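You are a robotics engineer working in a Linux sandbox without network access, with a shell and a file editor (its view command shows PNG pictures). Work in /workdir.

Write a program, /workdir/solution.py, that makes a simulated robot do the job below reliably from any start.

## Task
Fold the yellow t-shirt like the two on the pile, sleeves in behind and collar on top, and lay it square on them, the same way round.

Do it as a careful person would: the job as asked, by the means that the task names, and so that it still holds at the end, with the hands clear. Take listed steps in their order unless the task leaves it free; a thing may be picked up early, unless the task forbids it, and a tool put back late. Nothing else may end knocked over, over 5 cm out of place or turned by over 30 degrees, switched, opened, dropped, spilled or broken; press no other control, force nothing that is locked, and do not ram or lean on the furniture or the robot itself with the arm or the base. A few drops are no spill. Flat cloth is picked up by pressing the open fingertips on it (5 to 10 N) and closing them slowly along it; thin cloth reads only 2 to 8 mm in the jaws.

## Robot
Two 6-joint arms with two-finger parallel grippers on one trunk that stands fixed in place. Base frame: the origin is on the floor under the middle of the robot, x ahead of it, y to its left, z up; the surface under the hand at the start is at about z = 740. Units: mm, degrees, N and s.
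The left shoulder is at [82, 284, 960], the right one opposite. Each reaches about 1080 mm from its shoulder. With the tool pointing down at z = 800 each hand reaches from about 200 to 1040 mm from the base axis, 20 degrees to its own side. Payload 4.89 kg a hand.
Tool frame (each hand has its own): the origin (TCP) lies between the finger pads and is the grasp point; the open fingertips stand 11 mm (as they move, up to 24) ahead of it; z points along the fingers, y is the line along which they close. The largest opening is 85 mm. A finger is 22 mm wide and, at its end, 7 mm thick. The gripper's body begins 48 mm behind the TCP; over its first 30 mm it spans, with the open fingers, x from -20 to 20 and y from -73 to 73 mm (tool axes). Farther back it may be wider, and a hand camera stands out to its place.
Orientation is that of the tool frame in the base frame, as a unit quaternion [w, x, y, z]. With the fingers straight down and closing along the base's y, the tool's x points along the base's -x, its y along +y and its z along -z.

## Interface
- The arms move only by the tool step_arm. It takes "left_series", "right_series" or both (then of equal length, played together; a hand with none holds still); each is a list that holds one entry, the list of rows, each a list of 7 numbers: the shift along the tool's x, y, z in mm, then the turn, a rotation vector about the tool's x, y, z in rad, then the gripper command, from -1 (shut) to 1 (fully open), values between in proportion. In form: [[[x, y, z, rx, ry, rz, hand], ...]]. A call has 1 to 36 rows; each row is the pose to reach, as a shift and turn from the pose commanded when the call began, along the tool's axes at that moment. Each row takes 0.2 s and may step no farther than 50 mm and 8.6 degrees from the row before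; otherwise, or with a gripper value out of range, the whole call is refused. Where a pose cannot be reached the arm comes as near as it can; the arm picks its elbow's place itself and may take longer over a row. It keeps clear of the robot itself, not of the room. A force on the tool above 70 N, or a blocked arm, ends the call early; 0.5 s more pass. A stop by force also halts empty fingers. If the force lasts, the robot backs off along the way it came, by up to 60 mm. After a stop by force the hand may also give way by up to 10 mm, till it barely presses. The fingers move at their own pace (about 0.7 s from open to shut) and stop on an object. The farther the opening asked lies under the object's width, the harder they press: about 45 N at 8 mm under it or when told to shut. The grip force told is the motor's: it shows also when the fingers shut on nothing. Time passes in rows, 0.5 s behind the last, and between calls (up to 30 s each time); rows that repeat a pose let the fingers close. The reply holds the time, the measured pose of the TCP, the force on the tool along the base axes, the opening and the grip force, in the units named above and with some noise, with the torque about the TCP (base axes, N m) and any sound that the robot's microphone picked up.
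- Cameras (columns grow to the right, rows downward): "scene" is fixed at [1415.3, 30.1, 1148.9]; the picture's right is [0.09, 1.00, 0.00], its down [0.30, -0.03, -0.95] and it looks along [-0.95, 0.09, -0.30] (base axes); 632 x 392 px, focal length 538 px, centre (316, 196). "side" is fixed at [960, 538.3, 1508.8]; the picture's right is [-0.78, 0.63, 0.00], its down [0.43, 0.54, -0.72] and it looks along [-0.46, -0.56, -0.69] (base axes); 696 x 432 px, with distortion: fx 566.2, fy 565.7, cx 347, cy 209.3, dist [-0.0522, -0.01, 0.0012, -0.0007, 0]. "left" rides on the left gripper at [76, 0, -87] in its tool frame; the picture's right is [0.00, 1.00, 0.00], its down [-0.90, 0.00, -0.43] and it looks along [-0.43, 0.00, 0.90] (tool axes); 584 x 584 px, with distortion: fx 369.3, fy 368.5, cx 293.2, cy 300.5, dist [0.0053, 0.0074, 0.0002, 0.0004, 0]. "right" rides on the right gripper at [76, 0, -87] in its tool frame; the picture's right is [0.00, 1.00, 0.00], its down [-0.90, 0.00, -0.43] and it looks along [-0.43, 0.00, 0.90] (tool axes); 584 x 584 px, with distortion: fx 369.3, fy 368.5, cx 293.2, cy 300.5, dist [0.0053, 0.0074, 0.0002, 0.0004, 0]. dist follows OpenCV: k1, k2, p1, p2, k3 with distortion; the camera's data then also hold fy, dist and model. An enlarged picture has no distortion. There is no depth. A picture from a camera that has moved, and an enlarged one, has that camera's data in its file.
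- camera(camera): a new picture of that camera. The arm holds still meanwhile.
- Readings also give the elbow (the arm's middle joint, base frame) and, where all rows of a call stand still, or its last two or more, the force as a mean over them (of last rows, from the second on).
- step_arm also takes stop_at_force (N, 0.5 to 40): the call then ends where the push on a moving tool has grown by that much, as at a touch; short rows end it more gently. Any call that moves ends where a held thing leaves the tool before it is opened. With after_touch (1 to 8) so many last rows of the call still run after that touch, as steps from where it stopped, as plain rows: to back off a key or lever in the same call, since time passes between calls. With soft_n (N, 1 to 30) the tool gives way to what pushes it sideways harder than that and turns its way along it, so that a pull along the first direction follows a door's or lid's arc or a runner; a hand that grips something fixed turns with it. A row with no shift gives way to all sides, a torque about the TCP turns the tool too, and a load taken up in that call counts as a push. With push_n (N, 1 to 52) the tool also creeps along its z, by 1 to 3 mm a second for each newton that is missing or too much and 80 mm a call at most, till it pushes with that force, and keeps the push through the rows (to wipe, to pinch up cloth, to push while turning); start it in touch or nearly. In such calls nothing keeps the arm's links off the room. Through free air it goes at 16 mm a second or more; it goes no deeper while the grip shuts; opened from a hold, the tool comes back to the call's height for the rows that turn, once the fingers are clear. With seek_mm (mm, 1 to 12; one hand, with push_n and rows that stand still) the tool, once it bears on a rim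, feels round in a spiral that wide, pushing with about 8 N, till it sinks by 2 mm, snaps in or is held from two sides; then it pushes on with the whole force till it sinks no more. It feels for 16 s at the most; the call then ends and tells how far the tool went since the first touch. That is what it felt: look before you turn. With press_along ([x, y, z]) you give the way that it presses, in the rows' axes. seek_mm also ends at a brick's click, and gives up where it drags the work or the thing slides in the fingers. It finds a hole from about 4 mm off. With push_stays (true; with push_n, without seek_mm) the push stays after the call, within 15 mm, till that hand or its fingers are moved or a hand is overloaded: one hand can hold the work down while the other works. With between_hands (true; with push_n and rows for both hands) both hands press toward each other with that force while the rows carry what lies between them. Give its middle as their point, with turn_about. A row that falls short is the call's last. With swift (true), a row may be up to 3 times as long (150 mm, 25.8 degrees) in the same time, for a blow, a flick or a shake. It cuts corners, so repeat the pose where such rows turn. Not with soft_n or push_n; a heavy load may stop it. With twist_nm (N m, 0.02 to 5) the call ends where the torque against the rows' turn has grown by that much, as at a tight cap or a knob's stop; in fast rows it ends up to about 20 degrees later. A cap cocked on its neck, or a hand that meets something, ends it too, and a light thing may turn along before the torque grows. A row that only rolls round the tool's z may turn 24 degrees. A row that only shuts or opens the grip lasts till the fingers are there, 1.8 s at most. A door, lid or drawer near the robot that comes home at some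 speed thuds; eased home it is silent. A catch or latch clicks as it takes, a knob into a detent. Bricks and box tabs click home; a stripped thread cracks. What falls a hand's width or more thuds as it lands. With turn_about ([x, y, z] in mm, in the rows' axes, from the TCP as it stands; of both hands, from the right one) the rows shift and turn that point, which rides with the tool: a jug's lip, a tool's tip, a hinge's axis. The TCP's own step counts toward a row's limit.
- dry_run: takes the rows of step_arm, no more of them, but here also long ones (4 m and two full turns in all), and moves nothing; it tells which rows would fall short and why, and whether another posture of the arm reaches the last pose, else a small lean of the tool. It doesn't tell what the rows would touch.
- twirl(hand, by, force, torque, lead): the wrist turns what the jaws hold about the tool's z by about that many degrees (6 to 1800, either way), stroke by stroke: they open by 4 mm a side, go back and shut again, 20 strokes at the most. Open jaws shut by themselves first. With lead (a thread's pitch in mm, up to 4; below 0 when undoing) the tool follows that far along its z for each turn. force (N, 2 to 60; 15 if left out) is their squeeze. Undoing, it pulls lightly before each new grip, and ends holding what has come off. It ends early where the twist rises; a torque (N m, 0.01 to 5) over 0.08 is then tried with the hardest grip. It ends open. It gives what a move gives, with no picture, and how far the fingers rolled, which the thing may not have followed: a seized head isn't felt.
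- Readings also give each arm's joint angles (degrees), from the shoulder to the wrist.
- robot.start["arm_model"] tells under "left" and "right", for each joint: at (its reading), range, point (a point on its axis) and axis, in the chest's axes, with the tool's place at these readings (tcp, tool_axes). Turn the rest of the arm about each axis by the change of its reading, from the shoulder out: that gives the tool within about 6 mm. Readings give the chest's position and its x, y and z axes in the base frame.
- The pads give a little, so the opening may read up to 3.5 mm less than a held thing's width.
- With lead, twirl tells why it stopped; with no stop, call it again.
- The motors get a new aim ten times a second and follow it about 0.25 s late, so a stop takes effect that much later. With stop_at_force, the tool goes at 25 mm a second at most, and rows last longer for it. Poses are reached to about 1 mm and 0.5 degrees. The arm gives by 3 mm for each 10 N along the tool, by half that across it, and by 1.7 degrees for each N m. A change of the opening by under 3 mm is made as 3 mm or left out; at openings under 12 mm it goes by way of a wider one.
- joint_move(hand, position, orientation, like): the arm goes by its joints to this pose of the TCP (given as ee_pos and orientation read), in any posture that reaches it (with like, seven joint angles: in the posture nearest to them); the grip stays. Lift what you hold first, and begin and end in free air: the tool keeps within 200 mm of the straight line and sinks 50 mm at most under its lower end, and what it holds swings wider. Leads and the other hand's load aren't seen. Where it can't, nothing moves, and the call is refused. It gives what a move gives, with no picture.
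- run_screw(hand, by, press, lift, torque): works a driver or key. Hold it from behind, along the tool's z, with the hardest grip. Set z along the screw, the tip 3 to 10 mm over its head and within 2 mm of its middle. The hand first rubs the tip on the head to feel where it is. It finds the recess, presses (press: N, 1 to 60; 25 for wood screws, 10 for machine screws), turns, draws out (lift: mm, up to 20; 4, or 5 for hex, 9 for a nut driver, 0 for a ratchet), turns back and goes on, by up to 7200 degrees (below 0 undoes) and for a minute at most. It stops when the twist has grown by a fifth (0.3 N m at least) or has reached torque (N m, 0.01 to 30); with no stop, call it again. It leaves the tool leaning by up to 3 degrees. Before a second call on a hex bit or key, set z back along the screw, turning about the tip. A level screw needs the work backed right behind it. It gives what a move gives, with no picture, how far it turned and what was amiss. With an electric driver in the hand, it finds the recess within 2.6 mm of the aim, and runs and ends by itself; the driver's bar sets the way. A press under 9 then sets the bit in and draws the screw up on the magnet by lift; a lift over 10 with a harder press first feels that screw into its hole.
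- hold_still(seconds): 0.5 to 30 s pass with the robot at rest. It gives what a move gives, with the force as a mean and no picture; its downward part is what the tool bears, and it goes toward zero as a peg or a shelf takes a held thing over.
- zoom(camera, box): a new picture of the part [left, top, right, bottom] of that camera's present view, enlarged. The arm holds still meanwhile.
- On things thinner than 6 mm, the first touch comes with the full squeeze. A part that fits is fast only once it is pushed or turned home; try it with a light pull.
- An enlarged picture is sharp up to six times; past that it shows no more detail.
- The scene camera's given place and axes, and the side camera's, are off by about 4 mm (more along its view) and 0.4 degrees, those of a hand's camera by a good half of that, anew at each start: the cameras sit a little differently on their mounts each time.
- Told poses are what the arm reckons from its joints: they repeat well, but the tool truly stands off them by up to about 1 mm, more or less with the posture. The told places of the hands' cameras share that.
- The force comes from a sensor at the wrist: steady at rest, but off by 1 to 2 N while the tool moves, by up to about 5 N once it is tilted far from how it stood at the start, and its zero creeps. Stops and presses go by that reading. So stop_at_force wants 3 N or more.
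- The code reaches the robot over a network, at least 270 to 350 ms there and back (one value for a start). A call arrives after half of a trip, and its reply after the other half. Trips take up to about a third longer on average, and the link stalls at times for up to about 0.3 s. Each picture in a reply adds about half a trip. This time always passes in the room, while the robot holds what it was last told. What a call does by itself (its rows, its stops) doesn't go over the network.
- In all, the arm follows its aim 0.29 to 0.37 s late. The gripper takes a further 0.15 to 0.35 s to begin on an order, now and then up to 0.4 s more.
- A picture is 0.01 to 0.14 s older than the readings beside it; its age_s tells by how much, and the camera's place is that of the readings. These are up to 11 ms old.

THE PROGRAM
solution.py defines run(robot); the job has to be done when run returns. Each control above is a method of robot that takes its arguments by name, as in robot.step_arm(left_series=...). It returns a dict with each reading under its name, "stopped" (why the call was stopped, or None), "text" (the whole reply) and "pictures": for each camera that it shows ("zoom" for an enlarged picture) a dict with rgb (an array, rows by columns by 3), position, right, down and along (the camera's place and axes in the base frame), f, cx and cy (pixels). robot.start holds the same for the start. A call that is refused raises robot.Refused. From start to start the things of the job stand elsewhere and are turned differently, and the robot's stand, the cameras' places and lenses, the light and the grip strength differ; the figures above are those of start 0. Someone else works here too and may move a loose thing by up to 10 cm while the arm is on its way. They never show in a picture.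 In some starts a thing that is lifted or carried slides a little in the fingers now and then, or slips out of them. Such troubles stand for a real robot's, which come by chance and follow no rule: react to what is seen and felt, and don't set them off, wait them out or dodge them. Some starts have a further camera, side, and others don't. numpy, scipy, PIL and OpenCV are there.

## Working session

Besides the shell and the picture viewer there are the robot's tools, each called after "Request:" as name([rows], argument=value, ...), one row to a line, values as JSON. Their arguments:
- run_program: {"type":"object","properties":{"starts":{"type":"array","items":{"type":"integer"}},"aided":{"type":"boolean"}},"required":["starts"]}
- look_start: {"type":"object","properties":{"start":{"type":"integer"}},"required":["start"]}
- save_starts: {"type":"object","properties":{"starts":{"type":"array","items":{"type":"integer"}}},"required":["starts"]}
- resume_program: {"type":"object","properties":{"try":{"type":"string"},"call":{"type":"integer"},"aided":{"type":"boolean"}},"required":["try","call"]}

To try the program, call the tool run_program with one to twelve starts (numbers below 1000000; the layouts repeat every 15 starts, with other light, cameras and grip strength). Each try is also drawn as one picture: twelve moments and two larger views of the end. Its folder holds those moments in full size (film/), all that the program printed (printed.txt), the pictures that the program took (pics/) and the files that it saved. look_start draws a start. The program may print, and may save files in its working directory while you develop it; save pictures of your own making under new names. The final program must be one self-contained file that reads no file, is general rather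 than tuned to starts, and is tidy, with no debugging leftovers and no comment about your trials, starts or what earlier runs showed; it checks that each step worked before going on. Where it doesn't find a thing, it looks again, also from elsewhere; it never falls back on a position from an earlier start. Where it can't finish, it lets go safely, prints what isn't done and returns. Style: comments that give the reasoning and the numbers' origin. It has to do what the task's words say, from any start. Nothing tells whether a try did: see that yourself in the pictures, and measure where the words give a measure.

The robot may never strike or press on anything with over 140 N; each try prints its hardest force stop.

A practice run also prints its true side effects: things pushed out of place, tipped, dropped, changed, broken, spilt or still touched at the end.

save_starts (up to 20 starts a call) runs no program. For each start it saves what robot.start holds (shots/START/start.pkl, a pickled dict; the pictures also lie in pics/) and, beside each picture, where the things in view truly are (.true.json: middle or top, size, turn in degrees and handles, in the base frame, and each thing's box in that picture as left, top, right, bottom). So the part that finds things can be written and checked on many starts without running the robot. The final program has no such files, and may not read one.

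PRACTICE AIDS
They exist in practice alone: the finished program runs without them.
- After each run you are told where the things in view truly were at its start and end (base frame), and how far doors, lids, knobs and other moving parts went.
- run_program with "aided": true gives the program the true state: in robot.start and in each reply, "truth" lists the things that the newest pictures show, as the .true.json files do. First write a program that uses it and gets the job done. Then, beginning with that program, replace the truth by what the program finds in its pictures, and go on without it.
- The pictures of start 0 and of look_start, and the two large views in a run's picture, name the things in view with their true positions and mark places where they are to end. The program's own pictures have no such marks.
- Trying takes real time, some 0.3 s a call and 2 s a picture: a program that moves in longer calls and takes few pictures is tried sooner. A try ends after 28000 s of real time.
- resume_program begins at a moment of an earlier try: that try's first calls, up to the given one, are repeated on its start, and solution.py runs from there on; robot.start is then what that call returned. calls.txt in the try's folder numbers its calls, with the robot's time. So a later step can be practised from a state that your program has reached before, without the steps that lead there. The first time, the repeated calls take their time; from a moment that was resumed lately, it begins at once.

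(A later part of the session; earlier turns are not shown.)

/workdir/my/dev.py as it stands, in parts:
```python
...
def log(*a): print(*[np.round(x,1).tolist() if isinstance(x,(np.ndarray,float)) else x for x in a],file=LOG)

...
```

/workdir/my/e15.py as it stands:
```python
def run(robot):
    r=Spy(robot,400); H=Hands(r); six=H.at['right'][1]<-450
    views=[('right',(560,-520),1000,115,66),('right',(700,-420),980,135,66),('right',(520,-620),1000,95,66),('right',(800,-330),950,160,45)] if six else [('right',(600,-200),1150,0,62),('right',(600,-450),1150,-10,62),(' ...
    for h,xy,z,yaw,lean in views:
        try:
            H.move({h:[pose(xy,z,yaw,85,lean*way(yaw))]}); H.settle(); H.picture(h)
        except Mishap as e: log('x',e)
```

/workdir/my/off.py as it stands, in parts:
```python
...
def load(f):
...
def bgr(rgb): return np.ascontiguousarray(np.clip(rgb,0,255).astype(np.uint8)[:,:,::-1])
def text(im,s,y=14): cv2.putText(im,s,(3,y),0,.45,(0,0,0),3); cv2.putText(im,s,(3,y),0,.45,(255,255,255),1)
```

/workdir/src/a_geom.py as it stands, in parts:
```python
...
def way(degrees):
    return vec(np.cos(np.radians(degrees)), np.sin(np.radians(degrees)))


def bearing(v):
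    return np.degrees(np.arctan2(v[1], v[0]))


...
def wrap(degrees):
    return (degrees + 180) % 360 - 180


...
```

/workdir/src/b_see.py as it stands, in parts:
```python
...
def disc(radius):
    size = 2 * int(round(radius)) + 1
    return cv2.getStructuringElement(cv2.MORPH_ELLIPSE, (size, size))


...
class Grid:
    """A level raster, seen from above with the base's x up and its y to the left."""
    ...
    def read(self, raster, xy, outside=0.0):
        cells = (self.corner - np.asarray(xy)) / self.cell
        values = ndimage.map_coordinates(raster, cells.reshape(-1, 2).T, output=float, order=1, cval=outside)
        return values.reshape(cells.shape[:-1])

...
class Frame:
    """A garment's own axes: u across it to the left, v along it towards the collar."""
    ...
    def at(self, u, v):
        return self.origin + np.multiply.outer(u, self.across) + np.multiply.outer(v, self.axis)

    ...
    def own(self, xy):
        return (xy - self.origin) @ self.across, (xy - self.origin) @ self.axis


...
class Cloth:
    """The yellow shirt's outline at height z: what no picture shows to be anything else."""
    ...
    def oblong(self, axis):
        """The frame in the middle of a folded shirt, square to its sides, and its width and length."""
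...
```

```bash
cd /workdir; cat my/e14.py my/dev.py my/trace.py my/fake.py my/ff.sh my/ed.py my/off.py my/off2.py my/d17.py my/pk.py
```

```text
VAR={0:dict(push=30,hpress=1.3,hscoop=5,bite=60,slant=12),2:dict(hpress=3,hscoop=9,bite=70,scoop=5),3:dict(hpress=3,hscoop=0,bite=70,slant=20),4:dict(hpress=4.5,hscoop=5,bite=70,press=4.5,slant=12),
5:dict(push=60,hpress=1.3,hscoop=9,bite=70,scoop=8,slant=20),6:dict(),7:dict(),8:dict(hpress=3,hscoop=5,hbite=38,bite=60,scoop=5,slant=12),9:dict(hpress=3,hscoop=9,hbite=38,bite=70,press=1.3,scoop=5),10:dict(hpress=1.3,hscoop=0,hbite=38,bite=70,slant=20,press=1.3),
11:dict(),12:dict(hpress=4.5,hscoop=9,bite=60,press=4.5,scoop=5,slant=12),13:dict(hpress=3,hscoop=5,inset=8,bite=70,slant=12,scoop=5),14:dict(hpress=3,hscoop=0,inset=8,hbite=38,bite=60,slant=20)}
_fa=Job.fault
def fa(s):
    r=_fa(s); side(s,'side',55); return None
Job.fault=fa
def snap(H,name,cams):
    H.read=H.robot.hold_still(seconds=0.5); log('snap',name,H.width('left'),H.width('right'))
    for c in cams:
        p=H.robot.camera(camera=c)['pictures'][c]; cv2.imwrite(f'x{H.robot.calls:03d}_{name}_{c}.png',p['rgb'][:,:,::-1])
_mv=Hands.move
def mv(s,ways,stride=STRIDE,**k):
    if stride==32 and len(ways)==2 and TAG[0] in('half','st'):
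        cuts={'half':{2:('hemup',HANDS)},'st':{1:('up',HANDS),3:('hang',('scene',)+HANDS),8:('down',HANDS),9:('open',HANDS)}}[TAG[0]]; i=0
        for j,(n,c) in cuts.items():
            _mv(s,{h:w[i:j] for h,w in ways.items()},stride); snap(s,n,c); i=j
        return _mv(s,{h:w[i:] for h,w in ways.items()},stride)
    return _mv(s,ways,stride,**k)
Hands.move=mv
def run(robot):
    sid=start_id(robot); TUNE.update(VAR.get(sid%15,{})); log('start',sid,TUNE)
    try: _run(Spy(robot,400))
    except TimeUp: log('time up')
    except Exception: log(traceback.format_exc())

# ======================= dev harness
import time, pickle, traceback
LOG=open('log.txt','a',buffering=1)
def log(*a): print(*[np.round(x,1).tolist() if isinstance(x,(np.ndarray,float)) else x for x in a],file=LOG)

class TimeUp(BaseException): pass
class Spy:
    def __init__(s,robot,limit):
        s.r=robot; s.start=robot.start; s.Refused=robot.Refused; s.n=0; s.t=robot.start.get('t',0); s.limit=limit; s.y=None; s.pile=None; s.calls=0; s.t0=time.time(); s.note(robot.start)
    def note(s,r):
        for t in r.get('truth',[]) or []:
            if 'yellow' in t['name']: s.y=t
            if 'red' in t['name']: s.pile=t
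    def step_arm(s,**k):
        if s.t>s.limit: raise TimeUp()
        t0=time.time(); r=s.r.step_arm(**k); s.t=r['t']; s.calls+=1
        m=f"t={r['t']:.1f} #{s.calls} real={time.time()-t0:.0f}"
        for h in HANDS:
            if h+'_series' in k: m+=f" | {h[0]}{len(k[h+'_series'][0])} {np.round(r[h+'_ee_pos']).astype(int).tolist()} F={r[h+'_contact_force']} w={r[h+'_grip_width']}"
        log(m,(r['stopped'] or '')[:90]); return r
    def hold_still(s,**k):
        s.calls+=1; r=s.r.hold_still(**k); s.t=r['t']; return r
    def camera(s,**k):
        s.calls+=1; r=s.r.camera(**k); s.note(r); return r
    def __getattr__(s,n): return getattr(s.r,n)
TAG=['s']
_pic=Hands.picture
def _picture(self,hand):
    p=_pic(self,hand); s=self.robot; s.n+=1
    name=f'p{s.n:02d}_{TAG[0]}'
    pickle.dump({'pic':{**p,'rgb':cv2.imencode('.png',p['rgb'])[1],'clear':cv2.imencode('.png',p['clear'])[1].ravel()},'truth':s.y,'pile':s.pile,'t':s.t},open(name+'.pkl','wb'))
    if s.y: log('pic',name,f'#{s.calls}',{k:s.y.get(k) for k in('own_corners','neck','top_z','lies_open')})
    else: log('pic',name,f'#{s.calls}')
    return p
Hands.picture=_picture

# ======================= tracing
def wrap_tag(name,tag,show=None):
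    f=getattr(Job,name)
    def g(s,*a,**k):
        if tag: TAG[0]=tag
        r=f(s,*a,**k)
        if show: log(name,*show(s,r,*a))
        return r
    setattr(Job,name,g)
_mi=Mishap.__init__
def mi(s,*a): log('MISHAP',*a); _mi(s,*a)
Mishap.__init__=mi
_gi=GiveUp.__init__
def gi(s,*a): log('GIVEUP',*a); _gi(s,*a)
GiveUp.__init__=gi
def ob(c,a):
    f,w,l=c.oblong(a); return f.origin,bearing(f.axis),w,l
def truth_fit(s):
    y,p=s.hands.robot.y,s.hands.robot.pile
    if not(y and p): return ''
    F=Frame(p['centre'][:2],way(p['yaw']+90)); F=Frame(F.origin,F.axis*np.sign(F.axis@s.pile.frame.axis))
    return 'TRUE corners %s neck %s top %s pile %s %s'%(np.round(F.own(np.array(y['corners'])[:,:2])).T.astype(int).tolist(),np.round(F.own(np.array(y['neck'][:2]))).tolist(),y['top_z']-782,p['centre'][:2],p['yaw'])
wrap_tag('survey','s',lambda s,r:(s.pile.frame.origin,bearing(s.pile.frame.axis),s.pile.width,s.pile.length,s.pile.top,s.level))
wrap_tag('open_out','o',lambda s,r:(r[1].frame.origin,bearing(r[1].frame.axis),r[1].width))
wrap_tag('plan_lay',None,lambda s,r,*a:(s.hands.reserve,s.pile.frame.origin,r and (r[2].tolist(),r[3],r[4]),))
wrap_tag('is_flat',None,lambda s,r,c,h:(r,h.fault,h.width,c.area/1000,c.reach(h.frame.origin,h.frame.axis)))
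wrap_tag('fold_sides','f',lambda s,r,*a:ob(*r))
wrap_tag('fold_hem','half',lambda s,r,*a:(*ob(*r),s.hused))
wrap_tag('stack','st',lambda s,r,*a:(s.used,))
wrap_tag('see_pile',None,lambda s,r:(s.pile.frame.origin,bearing(s.pile.frame.axis)))
wrap_tag('see_stack','back',lambda s,r:(s.pile.frame.origin,bearing(s.pile.frame.axis),truth_fit(s)))
wrap_tag('push_pile',None,lambda s,r,d,x,h:(d,x))
wrap_tag('drag','o',lambda s,r,*a:())
_ss=Job.see_shirt
def ss(s,*a,**k): s.last=_ss(s,*a,**k); return s.last
Job.see_shirt=ss
def ext(s):
    u,v=s.pile.frame.own(s.last.edge); return np.array([u.min(),u.max(),v.min(),v.max()])
wrap_tag('fault','end',lambda s,r:(r,ext(s),*ob(s.last,s.pile.frame.axis)[1:],truth_fit(s)))
_run=run
def side(job,tag,z):
    TAG[0]=tag
    try: job.hands.look(lift(job.shirt_at,job.level+z),150,aside=vec(0,-280),hands=('right',))
    except Mishap: pass
"""kinematic stand-in for smoke tests; the shirt is a scripted polygon"""
import pickle,sys,os,numpy as np,cv2,json,glob
from scipy.spatial.transform import Rotation as Ro
EDGE={0:(80,255),1:(-370,265),2:(-70,215),3:(-170,300),4:(-220,260),5:(30,200),7:(330,210),8:(-170,290),9:(-230,295),10:(20,200),11:(30,205),12:(-120,245),13:(330,200),14:(40,205)}
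HP={0:(801,66,839,-186,-93),1:(752,-403,778,-673,-74),2:(703,-82,740,-361,-90),3:(844,-177,880,-485,-69),4:(794,-222,828,-521,-88),5:(708,26,791,-253,-112),7:(733,359,750,60,-90),8:(842,-171,807,-482,-105),9:(836,-206,840,-520,-90),10:(743,20,766,-286,-95),11:(736,29,746,-256,-82),12:(759,-105,808,-429,-114),13:(696,330,749,60,-64),14:(774,52,777,-283,-72)}
HEAP=[(135,40),(135,-20),(85,-55),(40,-115),(-35,-135),(-38,-85),(30,-72),(-40,-70),(-135,-70),(-140,-20),(-110,15),(-50,15),(-90,45),(-55,62),(-15,50),(-70,125),(-45,145),(30,105)]
LAY1=[(0,210),(35,215),(45,165),(290,155),(290,-155),(45,-165),(35,-215),(0,-210)]
FLAT=[(0,155),(240,158),(310,210),(370,170),(418,55),(398,0),(418,-55),(370,-170),(310,-210),(240,-158),(0,-155)]
TOP=[(418,55),(398,0),(418,-55)]; RF=[(370,-170),(310,-210),(240,-158),(0,-155)]; LF=[(0,92),(200,97),(395,88)]
STEPS=[[(0,60),(15,152),(150,100),(395,88)]+TOP+RF,LF+TOP+RF,LF+TOP+[(395,-88),(150,-100),(15,-152),(0,-60)],LF+TOP+[(395,-88),(200,-97),(0,-92)],[(190,95),(395,88)]+TOP+[(395,-88),(190,-95)]]
class Fake:
    class Refused(Exception): pass
    def __init__(s,n):
        s.start=pickle.load(open(f'/workdir/shots/{n}/start.pkl','rb')); s.L=n%15; s.t=0; s.stage=0
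        s.p={h:np.array(s.start[h+'_ee_pos']) for h in('left','right')}; s.R={h:Ro.from_quat(np.roll(s.start[h+'_orientation'],-1)).as_matrix() for h in s.p}; s.w={h:85. for h in s.p}
        s.poly=np.array(HEAP)+HP[s.L][:2]; s.frame=None; s.pile=np.array(HP[s.L][2:4],float)
    def rd(s,st=None):
        r={'t':s.t,'stopped':st,'text':''}
        for h in s.p: r.update({h+'_ee_pos':s.p[h].tolist(),h+'_orientation':np.roll(Ro.from_matrix(s.R[h]).as_quat(),1).tolist(),h+'_grip_width':max(4,round(s.w[h],1)),h+'_contact_force':[0,0,0]})
        d=(s.p['right']-s.p['left']); T=max(0,np.linalg.norm(d)-(430 if s.stage==0 else 285))*.1*(s.w['left']<1); r['left_contact_force']=(T*d/np.linalg.norm(d)).tolist(); r['right_contact_force']=(-T*d/np.linalg.norm(d)).tolist()
        return r
    def hold_still(s,seconds): s.t+=seconds+.4; return s.rd()
    def step_arm(s,left_series=None,right_series=None,stop_at_force=None,**k):
        S={h:np.array(x[0]) for h,x in(('left',left_series),('right',right_series)) if x}; p0=dict(s.p); R0=dict(s.R); s.t+=.85
        for a in S.values():
            assert 1<=len(a)<=36; b=np.vstack([np.zeros(7),a]); assert np.linalg.norm(np.diff(b[:,:3],axis=0),axis=1).max()<=50
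            assert np.degrees((Ro.from_rotvec(b[:-1,3:6]).inv()*Ro.from_rotvec(b[1:,3:6])).magnitude()).max()<=8.6
        for i in range(len(a)):
            s.t+=.2; pl=dict(s.p); w0=s.w[list(S)[0]]; was=all(w<1 for w in s.w.values()); prev=(s.p['left']+s.p['right'])/2
            for h,a in S.items(): s.p[h]=p0[h]+R0[h]@a[i,:3]; s.R[h]=R0[h]@Ro.from_rotvec(a[i,3:6]).as_matrix(); s.w[h]=(a[i,6]+1)*42.5
            mid=(s.p['left']+s.p['right'])/2
            if was and mid[2]>1000: s.hi=mid
            if hasattr(s,'nolay'): pass
            elif was and s.w['left']>1:
                s.stage+=1; d=(s.p['left']-s.p['right'])[:2]; d/=np.linalg.norm(d); v=np.array([-d[1],d[0]])
                if s.stage<3:
                    v*=np.sign(v@(s.hi-mid)[:2]); s.poly=np.array([mid[:2]+v*(x-15)+d*y for x,y in(LAY1 if s.stage==1 else FLAT)]); s.frame=(mid[:2]-15*v,v,np.array([-v[1],v[0]]))
                else:
                    v=s.frame[1] if s.stage==7 else -v*np.sign(-v[0]); d=np.array([-v[1],v[0]]); mid=sum(s.p[h]+24*s.R[h][:,2] for h in s.p)/2
                    s.poly=np.array([mid[:2]+v*(x-(345 if s.stage==7 else 345))+d*y for x,y in STEPS[4]])
                    if s.stage==8: s.z=795
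            elif len(S)==1 and w0<1 and s.w[h]>1 and s.stage>=2:
                s.stage+=1; o,v,d=s.frame; s.poly=np.array([o+v*x+d*y for x,y in STEPS[s.stage-3]])
            if len(S)==1 and stop_at_force==20:
                mv=(s.p[h]-pl[h])[:2]; go=min(np.linalg.norm(mv),max(0,np.linalg.norm((s.p[h]-p0[h])[:2])-32)); mv*=go/(np.linalg.norm(mv)+1e-9); s.pile=s.pile+mv
                if s.stage>=8: s.poly=s.poly+mv
            if stop_at_force and stop_at_force<5:
                if len(S)==2 and np.linalg.norm(s.p['left']-s.p['right'])>(410 if s.stage==0 else 288): return s.rd('force')
                if len(S)==1:
                    h=list(S)[0]; z=782 if np.linalg.norm(s.p[h][:2]-HP[s.L][2:4])<90 else 740
                    if s.p[h][2]-11<z: s.p[h][2]=z+11; return s.rd('force')
        return s.rd()
    def camera(s,camera):
        if camera=='scene': return {'pictures':{'scene':{'rgb':np.zeros((4,4,3),'u1')}}}
        R=s.R[camera]; P=dict(position=s.p[camera]+R@[76,0,-87],right=R[:,1],down=R@[-.902,0,-.432],along=R@[-.432,0,.902],f=369.,cx=292.,cy=292.)
        im=np.zeros((584,584,3),np.uint8)+110
        def poly(q,z,c,line=False):
            q=np.array(q,float); q=np.vstack([np.linspace(a,b,30) for a,b in zip(q,np.roll(q,-1,0))]); X=np.c_[q,np.full(len(q),z)]-P['position']; d=np.maximum(X@P['along'],20)
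            u=(np.c_[292+369*X@P['right']/d,292+369*X@P['down']/d]*8).astype(np.int32)
            cv2.polylines(im,[u],False,c,2,8,3) if line else cv2.fillPoly(im,[u],c,8,3)
        ye,xe=EDGE[s.L]; poly([(xe,ye),(xe+270,ye),(xe+270,ye+130),(xe+820,ye+130),(xe+820,ye-1200),(xe,ye-1200)],740,(130,170,145))
        a=np.radians(HP[s.L][4]+90); v=np.array([np.cos(a),np.sin(a)]); u=np.array([-v[1],v[0]]); c=s.pile
        poly([c+i*114*v+j*94*u for i,j in((1,1),(1,-1),(-1,-1),(-1,1))],776,(230,100,90)); poly([c+95*v+45*u,c+65*v,c+95*v-45*u],776,(170,70,60),True)
        poly(s.poly,getattr(s,'z',744),(250,230,100)); P['rgb']=im; s.t+=.5
        r={'pictures':{camera:P}}
        if s.stage>1:
            o,v,d=s.frame; r['truth']=[{'name':'yellow t-shirt','own_corners':[[*(o+v*x+d*y),745] for x,y in((0,155),(0,-155),(310,-210),(310,210))],'neck':[*(o+v*388),745]}]
        return r
if __name__=='__main__':
    os.makedirs('/tmp/fk',exist_ok=True); os.chdir('/tmp/fk'); src=open('/workdir/solution.py').read()
    import time
    for n in map(int,sys.argv[1].split(',')):
        os.system('rm -f /tmp/fk/*'); G={'__name__':'sol'}; exec(compile(src,'/workdir/solution.py','exec'),G); f=Fake(n); t0=time.time(); G['run'](f)
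        print('== start',n,'sim',round(f.t),'cpu',round(time.time()-t0,1))
        if os.path.exists('log.txt'): print(''.join(l[:200]+('\n' if len(l)>200 else '') for l in open('log.txt') if len(sys.argv)>2 or not l.startswith(('t=','pic'))),end='')
#!/bin/bash
cd /workdir; timeout 570 python my/fake.py $1 2>&1 | grep -v "^pull\|^snap\|^start\|^is_flat\|^hem c\|^see_\|^  \|^survey\|^The y\|^fold_s\|^fault\|^open_out" | cut -c1-110 | head -${2:-70}
class Ed:
    def __init__(s,p): s.p='/workdir/'+p; s.s=open(s.p).read()
    def rep(s,a,b):
        assert s.s.count(a)==1,(s.s.count(a),a); s.s=s.s.replace(a,b)
    def between(s,a,b,new):
        i=s.s.index(a); j=s.s.index(b,i); s.s=s.s[:i]+new+s.s[j:]
    def save(s): open(s.p,'w').write(s.s)
import pickle,glob,sys,json
exec(open('/workdir/src/a_geom.py').read()); exec(open('/workdir/src/b_see.py').read())
sys.path.insert(0,'/workdir/my'); from montage import mont
ST=pickle.load(open('/workdir/shots/0/start.pkl','rb'))
ARMS={h:Arm(ST['arm_model'][h],np.array(ST['chest position'])) for h in HANDS}
def qR(q): return Rotation.from_quat(np.roll(q,-1)).as_matrix()
def prep(p,r,h=None):
    if h is None: h=min(HANDS,key=lambda h:norm(np.array(r[h+'_ee_pos'])-p['position']))
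    o=HANDS[h=='left']
    p['clear']=clear_of_robot(p,np.array(r[h+'_ee_pos']),qR(r[h+'_orientation']),r[h+'_grip_width'],ARMS[o].solve(np.array(r[o+'_ee_pos']),qR(r[o+'_orientation']))[0]); return p
def load(f):
    d=pickle.load(open(f,'rb')); p=d['pic']; p['rgb']=cv2.imdecode(p['rgb'],1)
    if p.get('clear') is None:
        if 'left_ee_pos' in d.get('read',{}): prep(p,d['read'])
        else:
            L=np.radians(CAMERA_LEAN); y=p['right']; z=np.cos(L)*p['along']-np.sin(L)*p['down']; z=unit(z); x=np.cross(y,z); R=np.stack([x,y,z],1)
            p['clear']=clear_of_robot(p,p['position']-R@CAMERA,R,85,{})
    elif p['clear'].ndim==1: p['clear']=cv2.imdecode(p['clear'],0)
    return p,d.get('truth'),d
def px(g,xy): return tuple(int(round(v)) for v in ((g.corner-xy)/g.cell)[::-1])
def bgr(rgb): return np.ascontiguousarray(np.clip(rgb,0,255).astype(np.uint8)[:,:,::-1])
def text(im,s,y=14): cv2.putText(im,s,(3,y),0,.45,(0,0,0),3); cv2.putText(im,s,(3,y),0,.45,(255,255,255),1)
exec(open('/workdir/my/off.py').read()); exec(open('/workdir/src/c_move.py').read()); exec(open('/workdir/src/d_job.py').read())
from fake import Fake
def mkjob(n,D=None):
    job=Job(Fake(n)); job.survey(); return job
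"""per start: strip before hem fold, package, result; rectified at same scale"""
exec(open('/workdir/my/off.py').read()); import re,ast
run,starts=sys.argv[1],sys.argv[2].split(','); k=float(sys.argv[3]); cols=int(sys.argv[4]); ims=[]
def rect(p,F,z,v0,v1,W=135,flip=1):
    u,v=np.meshgrid(np.arange(W,-W,-1/k)*flip,np.arange(v1,v0,-1/k)); xy=F.origin+u[...,None]*F.across+v[...,None]*F.axis; c,r=project(p,np.dstack([xy,np.full(u.shape,z)]))
    im=cv2.remap(bgr(p['rgb']),c.astype('f4'),r.astype('f4'),cv2.INTER_CUBIC); g=im.astype('f4'); return np.clip(g+1.2*(g-cv2.GaussianBlur(g,(0,0),6*k))-25,0,255).astype('u1')
for s in starts:
    d=f'/workdir/runs/{run}_start{s}/'; last=None; col={}; pile=None
    for l in open(d+'log.txt'):
        if l.startswith('pic'): last=l.split()[1]
        m=re.match(r'(fold_sides|fold_hem|see_pile|survey) (\[.*?\]) (\S+)',l)
        if m:
            F=Frame(ast.literal_eval(m[2]),way(float(m[3])))
            if m[1]=='fold_sides': col[0]=rect(load(d+last+'.pkl')[0],F,748.,-235,235)
            elif m[1]=='fold_hem': col[1]=rect(load(d+last+'.pkl')[0],F,755.,-135,135)
            else: pile=F
        if l.startswith('fault'): col[2]=rect(load(d+last+'.pkl')[0],pile,800.,-135,135,flip=-1)
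    if len(col)==3:
        im=np.vstack([col[i] for i in range(3)]); text(im,s); ims.append(im)
ims+=[ims[0]*0]*(-len(ims)%cols); cv2.imwrite('/workdir/my/v.png',np.vstack([np.hstack(ims[i:i+cols]) for i in range(0,len(ims),cols)]))
"""sheet of pictures cropped about the yellow blob: pk.py RUN starts regex cols size [last]"""
exec(open('/workdir/my/off.py').read()); import re
run,starts,rx,cols,size=sys.argv[1],sys.argv[2].split(','),sys.argv[3],int(sys.argv[4]),int(sys.argv[5]); ims=[]
for s in starts:
    fs=[f for f in sorted(glob.glob(f'/workdir/runs/{run}_start{s}/p*.pkl')) if re.search(rx,f.split('/')[-1])]
    if len(sys.argv)>6: fs=fs[-int(sys.argv[6]):]
    for f in fs:
        p,t,d=load(f); rgb=p['rgb']; m=largest(morph(is_yellow(rgb.astype(float))&(p['clear']>0),cv2.MORPH_OPEN,2))
        if m.sum()<50: m[:]=1
        y,x=np.nonzero(m); c=np.array([(x.min()+x.max())/2,(y.min()+y.max())/2]); h=max(np.ptp(x),np.ptp(y))*.5+22
        k=size/(2*h); im=cv2.warpAffine(bgr(rgb),np.array([[k,0,size/2-k*c[0]],[0,k,size/2-k*c[1]]]),(size,size),flags=cv2.INTER_CUBIC); text(im,s+' '+f.split('/')[-1][:-4]); ims.append(im)
ims+=[ims[0]*0]*(-len(ims)%cols); cv2.imwrite('/workdir/my/v.png',np.vstack([np.hstack(ims[i:i+cols]) for i in range(0,len(ims),cols)]))
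```

```bash
cd /workdir; rm -f my/v.png; python my/d17.py 014 2,3,4,5,8,9,10,12,13,14 0.72 10; grep -h "^fault" runs/014_start{2,3,4,5,8,9,10,12,13,14}/log.txt | cut -c1-260; ls runs | sed 's/_start.*//' | sort | uniq -c | tr '\n' ' '
```

```text
fault None [-93.9, 103.8, -106.0, 120.9] 1.2 185.0 228.1 TRUE corners [[105, -97], [-92, -98], [-79, 94], [90, 103]] neck [2.0, 100.0] top 35.0 pile [740.0, -361.0] -91.0
fault None [-95.7, 98.7, -125.7, 97.8] 23.5 190.5 223.8 TRUE corners [[91, -123], [-92, -119], [-77, 74], [98, 78]] neck [7.0, 80.0] top 38.0 pile [786.0, -252.0] -67.0
fault None [-91.7, 113.2, -120.4, 110.7] 2.7 196.5 228.4 TRUE corners [[111, -96], [-84, -118], [-81, 90], [103, 81]] neck [-10.0, 88.0] top 39.0 pile [805.0, -208.0] -85.0
fault None [-102.6, 111.8, -108.2, 126.1] -26.8 193.0 225.1 TRUE corners [[-74, -103], [-102, 49], [76, 116], [114, -67]] neck [-4.0, 76.0] top 48.0 pile [791.0, -253.0] -112.0
fault None [-95.2, 96.4, -123.4, 111.9] -12.3 187.0 230.4 TRUE corners [[-83, -120], [-93, 79], [92, 91], [89, -108]] neck [-7.0, 88.0] top 33.0 pile [794.0, -185.0] -102.0
fault None [-91.0, 94.7, -118.9, 97.4] 16.1 184.0 216.0 TRUE corners [[88, -121], [-88, -116], [-90, 84], [95, 72]] neck [0.0, 69.0] top 40.0 pile [820.0, -212.0] -74.0
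fault None [-93.0, 104.4, -113.3, 110.0] -6.9 189.0 215.9 TRUE corners [[-80, -112], [-87, 69], [108, 86], [106, -93]] neck [19.0, 88.0] top 42.0 pile [766.0, -286.0] -95.0
fault None [-96.3, 96.6, -119.7, 100.6] -20.9 187.0 221.3 TRUE corners [[-93, -113], [-90, 78], [100, 69], [90, -116]] neck [-7.0, 86.0] top 33.0 pile [756.0, -181.0] -112.0
fault None [-99.8, 101.5, -114.0, 103.5] 31.1 194.0 219.9 TRUE corners [[87, -107], [-96, -105], [-84, 93], [99, 75]] neck [5.0, 88.0] top 36.0 pile [749.0, 60.0] -64.0
fault None [-89.9, 99.2, -100.6, 104.4] 20.9 176.5 206.9 TRUE corners [[83, -98], [-87, -97], [-72, 91], [103, 82]] neck [23.0, 87.0] top 43.0 pile [777.0, -283.0] -72.0
      1 002       3 003      12 005       4 006      12 007       1 008       1 009       1 010      12 011       1 012      12 013      12 014       2 015 
```

View /workdir/my/v.png

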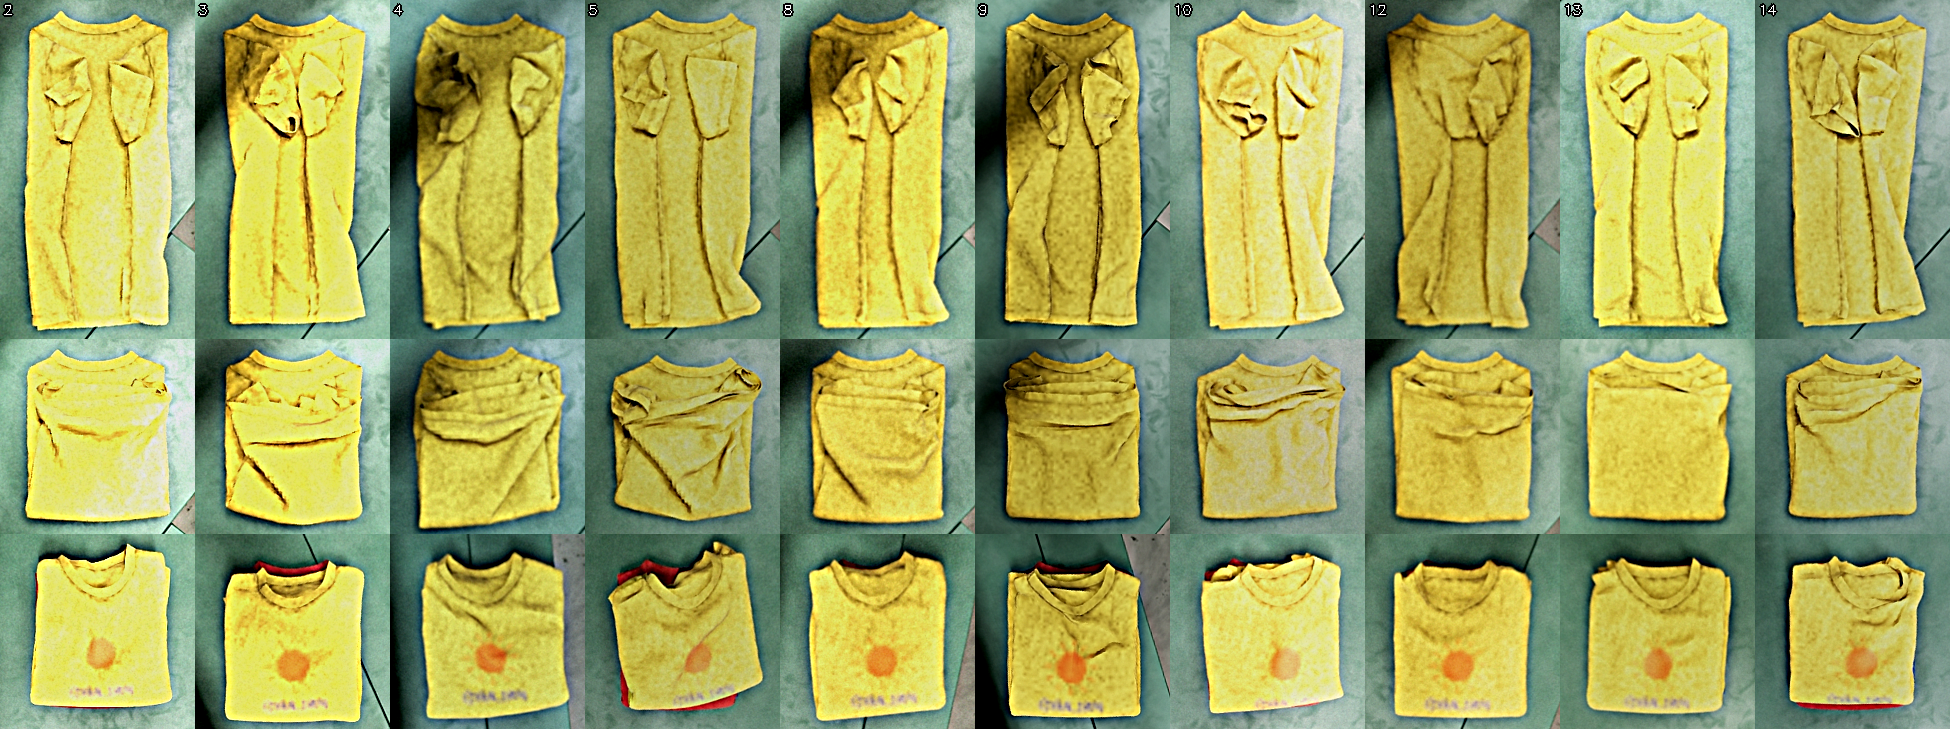

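```bash
cd /workdir; ls runs/014_start13 | tr '\n' ' ' | cut -c1-900; echo; python - <<'E'
import pickle,glob
f=sorted(glob.glob('/workdir/runs/014_start13/p*.pkl'))[-1]; d=pickle.load(open(f,'rb')); print(d['truth']); print(d['pile'])
E
cat runs/014_start13/printed.txt | head; grep -v "^t=\|^pic\|^pull" runs/014_start0/log.txt | cut -c1-170 | head -60
```

```text
calls.txt film film.png log.txt p01_s.pkl p02_s.pkl p03_s.pkl p04_s.pkl p05_s.pkl p06_s.pkl p07_o.pkl p08_o.pkl p09_o.pkl p10_o.pkl p11_o.pkl p12_f.pkl p13_f.pkl p14_f.pkl p15_f.pkl p16_half.pkl p17_st.pkl p18_st.pkl p19_end.pkl p20_side.pkl pics printed.txt solution.py x091_hemup_left.png x092_hemup_right.png x107_up_left.png x108_up_right.png x111_hang_scene.png x112_hang_left.png x113_hang_right.png x116_down_left.png x117_down_right.png x120_open_left.png x121_open_right.png 

{'name': 'yellow t-shirt', 'centre': [737.0, 54.0, 795.0], 'corners': [[615.0, 91.0, 789.0], [697.0, -72.0, 796.0], [869.0, 25.0, 789.0], [773.0, 182.0, 793.0]], 'top_z': 818.0, 'own_corners': [[799.0, 129.0, 798.0], [842.0, 61.0, 802.0], [778.0, 25.0, 791.0], [722.0, 112.0, 798.0]], 'lies_open': 0.28, 'neck': [826.0, 103.0, 799.0]}
{'name': 'folded red t-shirt', 'centre': [749.0, 60.0, 771.0], 'size': [189.0, 229.0, 21.0], 'yaw': -64.0, 'tilt': 0, 'foot_top_z': [761.0, 782.0]}
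The yellow t-shirt lies folded on the pile.
start 0 {'round': 11, 'bite': 60, 'press': 3, 'scoop': 0, 'push': 30, 'share': 0.75, 'slant': 12, 'hbite': 30, 'hpress': 1.3, 'hscoop': 5, 'inset': 14}
survey [833.2, -187.2] -2.8 179.6 216.4 781.7 740.2
plan_lay 20 [833.2, -187.2] ([340.0, -200.0], 190, (0, 0))
plan_lay 20 [833.2, -187.2] ([340.0, -200.0], 190, (0, 180))
plan_lay 20 [833.2, -187.2] ([340.0, -200.0], 190, (0, 180))
is_flat False 1.8 273.5 78.1 275.0
plan_lay 20 [833.2, -187.2] ([680.0, 100.0], 50, (0, 0))
is_flat False 1.5 284.3 111.8 344.0
plan_lay 20 [833.2, -187.2] ([310.0, -280.0], 160, (0, 0))
plan_lay 20 [833.2, -187.2] ([340.0, -200.0], 190, (0, 0))
plan_lay 20 [833.2, -187.2] ([340.0, -200.0], 190, (180, 0))
is_flat False 0.4 318.3 117.7 365.0
plan_lay 20 [833.2, -187.2] ([680.0, 100.0], 50, (0, 0))
time up
```

```bash
cd /workdir; rm -f my/v.png; python my/pk.py 014 0 '_o' 7 270; grep "^pull" runs/014_start0/log.txt | awk '{printf "%s:%s ", $2,$3}'
```

```text
197.1:0.0 219.7:0.2 241.2:0.0 263.3:0.3 285.5:0.5 306.5:1.0 329.5:0.0 351.9:0.7 373.4:0.8 280.3:0.0 301.9:0.3 324.3:1.5 202.8:0.0 212.8:0.7 224.0:0.6 235.2:1.1 214.2:0.0 223.8:0.3 235.2:0.7 245.6:1.5 305.2:0.0 327.3:1.0 309.5:0.0 331.2:0.0 352.1:0.5 375.3:1.2 264.8:0.0 276.0:0.4 286.8:0.5 297.0:1.2 
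```

View /workdir/my/v.png

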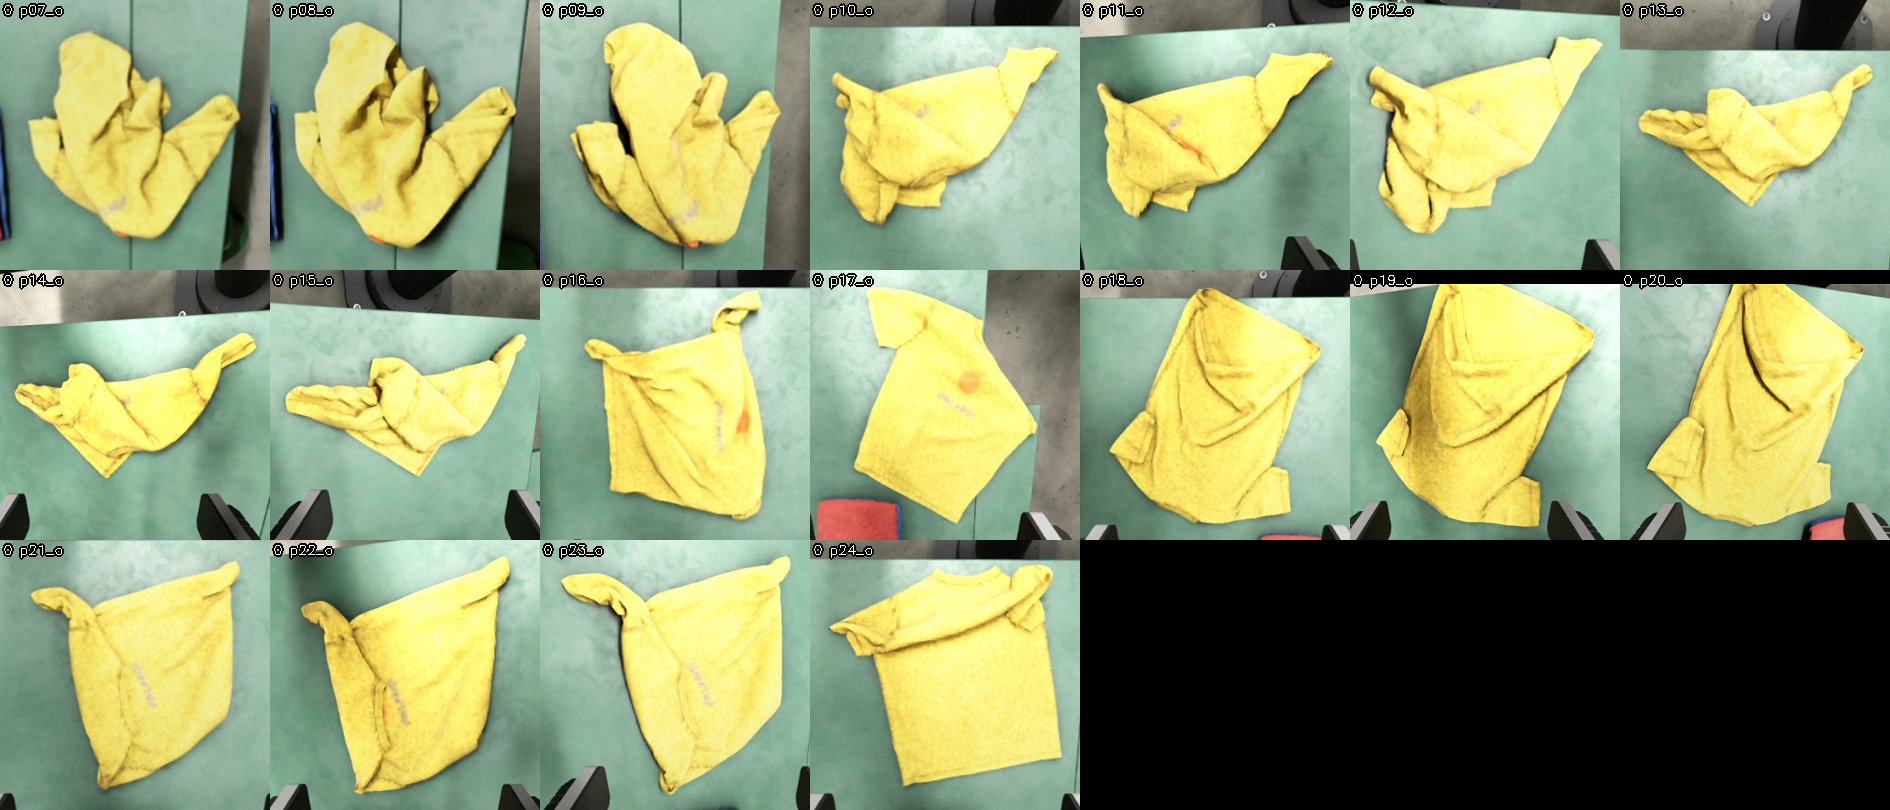

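```bash
cd /workdir; cat > my/d21.py <<'E'
"""neatness figures of end pictures"""
exec(open('/workdir/my/off.py').read()); import re,ast
ims=[]
for d in sum([sorted(glob.glob(f'/workdir/runs/{r}_start*/')) for r in sys.argv[1].split(',')],[]):
    last=pile=None
    for l in open(d+'log.txt'):
        if l.startswith('pic'): last=l.split()[1]
        m=re.match(r'(see_pile|survey|see_stack) (\[.*?\]) (\S+)',l)
        if m: pile=Frame(ast.literal_eval(m[2]),way(float(m[3])))
        if l.startswith('fault'):
            p,t,D=load(d+last+'.pkl'); c=Cloth(Grid(pile.origin,160,1.0),[p],797.)
            if not c.found: continue
            f,w,L=c.oblong(pile.axis); u,v=pile.own(c.edge); ou,ov=f.own(c.edge)
            us=np.linspace(-.4,.4,9)*w; foot=np.array([c.run(f.at(x,0),-f.axis) for x in us])
            fill=c.area/(np.ptp(ou)*np.ptp(ov))
            light=c.rgb[...,0]; light=np.log(cv2.GaussianBlur(light,(0,0),1.5)+1)
            lines=cv2.morphologyEx(light,cv2.MORPH_BLACKHAT,disc(9))
            U,V=f.own(c.grid.xy); neck=np.hypot(U/62,(V-L/2)/72)<1; zone=(c.depth>12)&~neck&(V>-L/2+38)
            print(d.split('/')[-2],'size',np.round([np.ptp(u)-189,np.ptp(v)-229]),'edge',round(max(abs(u.max()-94.5),abs(u.min()+94.5),abs(v.max()-114.5),abs(v.min()+114.5))),'skew',round(wrap(bearing(f.axis)-bearing(pile.axis)),1),'out',round(abs(ou).max()-w/2),'foot',np.ptp(foot),'fill',round(fill,2),'lines',[int((lines[zone]>x).sum()) for x in(.05,.1,.15)],'top',t and t['top_z']-782)
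            uu,vv=np.meshgrid(np.arange(125,-125,-1.4),np.arange(135,-135,-1.4)); xy=f.origin+uu[...,None]*f.across+vv[...,None]*f.axis
            a=np.dstack([c.grid.read(c.rgb[...,k],xy) for k in range(3)]); b=c.grid.read(lines*np.where(zone,1,.3)*c.mask,xy)*1500
            im=np.vstack([bgr(a),bgr(np.dstack([b]*3))]); text(im,d.split('/')[-2].replace('_start',' ')); ims.append(im)
cols=10; ims+=[ims[0]*0]*(-len(ims)%cols); cv2.imwrite('/workdir/my/v.png',np.vstack([np.hstack(ims[i:i+cols]) for i in range(0,len(ims),cols)]))
E
rm -f my/v.png; python my/d21.py 013,014
```

```text
013_start10 size [  5. -11.] edge 8 skew -1.9 out 2 foot 3.0 fill 0.9 lines [352, 97, 54] top 39.0
013_start11 size [ 14. -10.] edge 11 skew -1.1 out 7 foot 15.0 fill 0.9 lines [90, 61, 44] top 36.0
013_start13 size [12. -8.] edge 12 skew 1.5 out 3 foot 5.0 fill 0.94 lines [575, 105, 14] top 43.0
013_start4 size [15.  7.] edge 14 skew -1.6 out 4 foot 11.0 fill 0.88 lines [2783, 1887, 1290] top 47.0
013_start5 size [24. 10.] edge 16 skew -2.3 out 9 foot 22.0 fill 0.83 lines [230, 80, 25] top 38.0
013_start9 size [ 13. -12.] edge 16 skew -4.0 out 5 foot 4.0 fill 0.87 lines [1359, 689, 457] top 54.0
014_start10 size [10. -5.] edge 11 skew -2.9 out 7 foot 10.0 fill 0.9 lines [193, 130, 102] top 42.0
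014_start12 size [ 4. -8.] edge 14 skew 0.9 out 4 foot 3.0 fill 0.93 lines [739, 138, 3] top 33.0
014_start13 size [ 13. -12.] edge 11 skew 3.4 out 2 foot 8.0 fill 0.92 lines [607, 51, 0] top 36.0
014_start14 size [  1. -22.] edge 13 skew 2.3 out 8 foot 10.0 fill 0.89 lines [1249, 578, 311] top 43.0
014_start2 size [ 9. -2.] edge 9 skew 1.0 out 8 foot 4.0 fill 0.88 lines [33, 0, 0] top 35.0
014_start3 size [ 7. -4.] edge 15 skew -0.6 out 5 foot 3.0 fill 0.91 lines [82, 5, 0] top 38.0
014_start4 size [17.  3.] edge 19 skew -3.0 out 3 foot 11.0 fill 0.9 lines [2057, 747, 241] top 39.0
014_start5 size [25.  6.] edge 17 skew -5.1 out 7 foot 18.0 fill 0.79 lines [1107, 190, 85] top 48.0
014_start8 size [3. 8.] edge 9 skew -0.4 out 3 foot 13.0 fill 0.88 lines [835, 274, 29] top 33.0
014_start9 size [ -3. -12.] edge 17 skew -1.3 out 4 foot 4.0 fill 0.92 lines [1724, 596, 244] top 40.0
```

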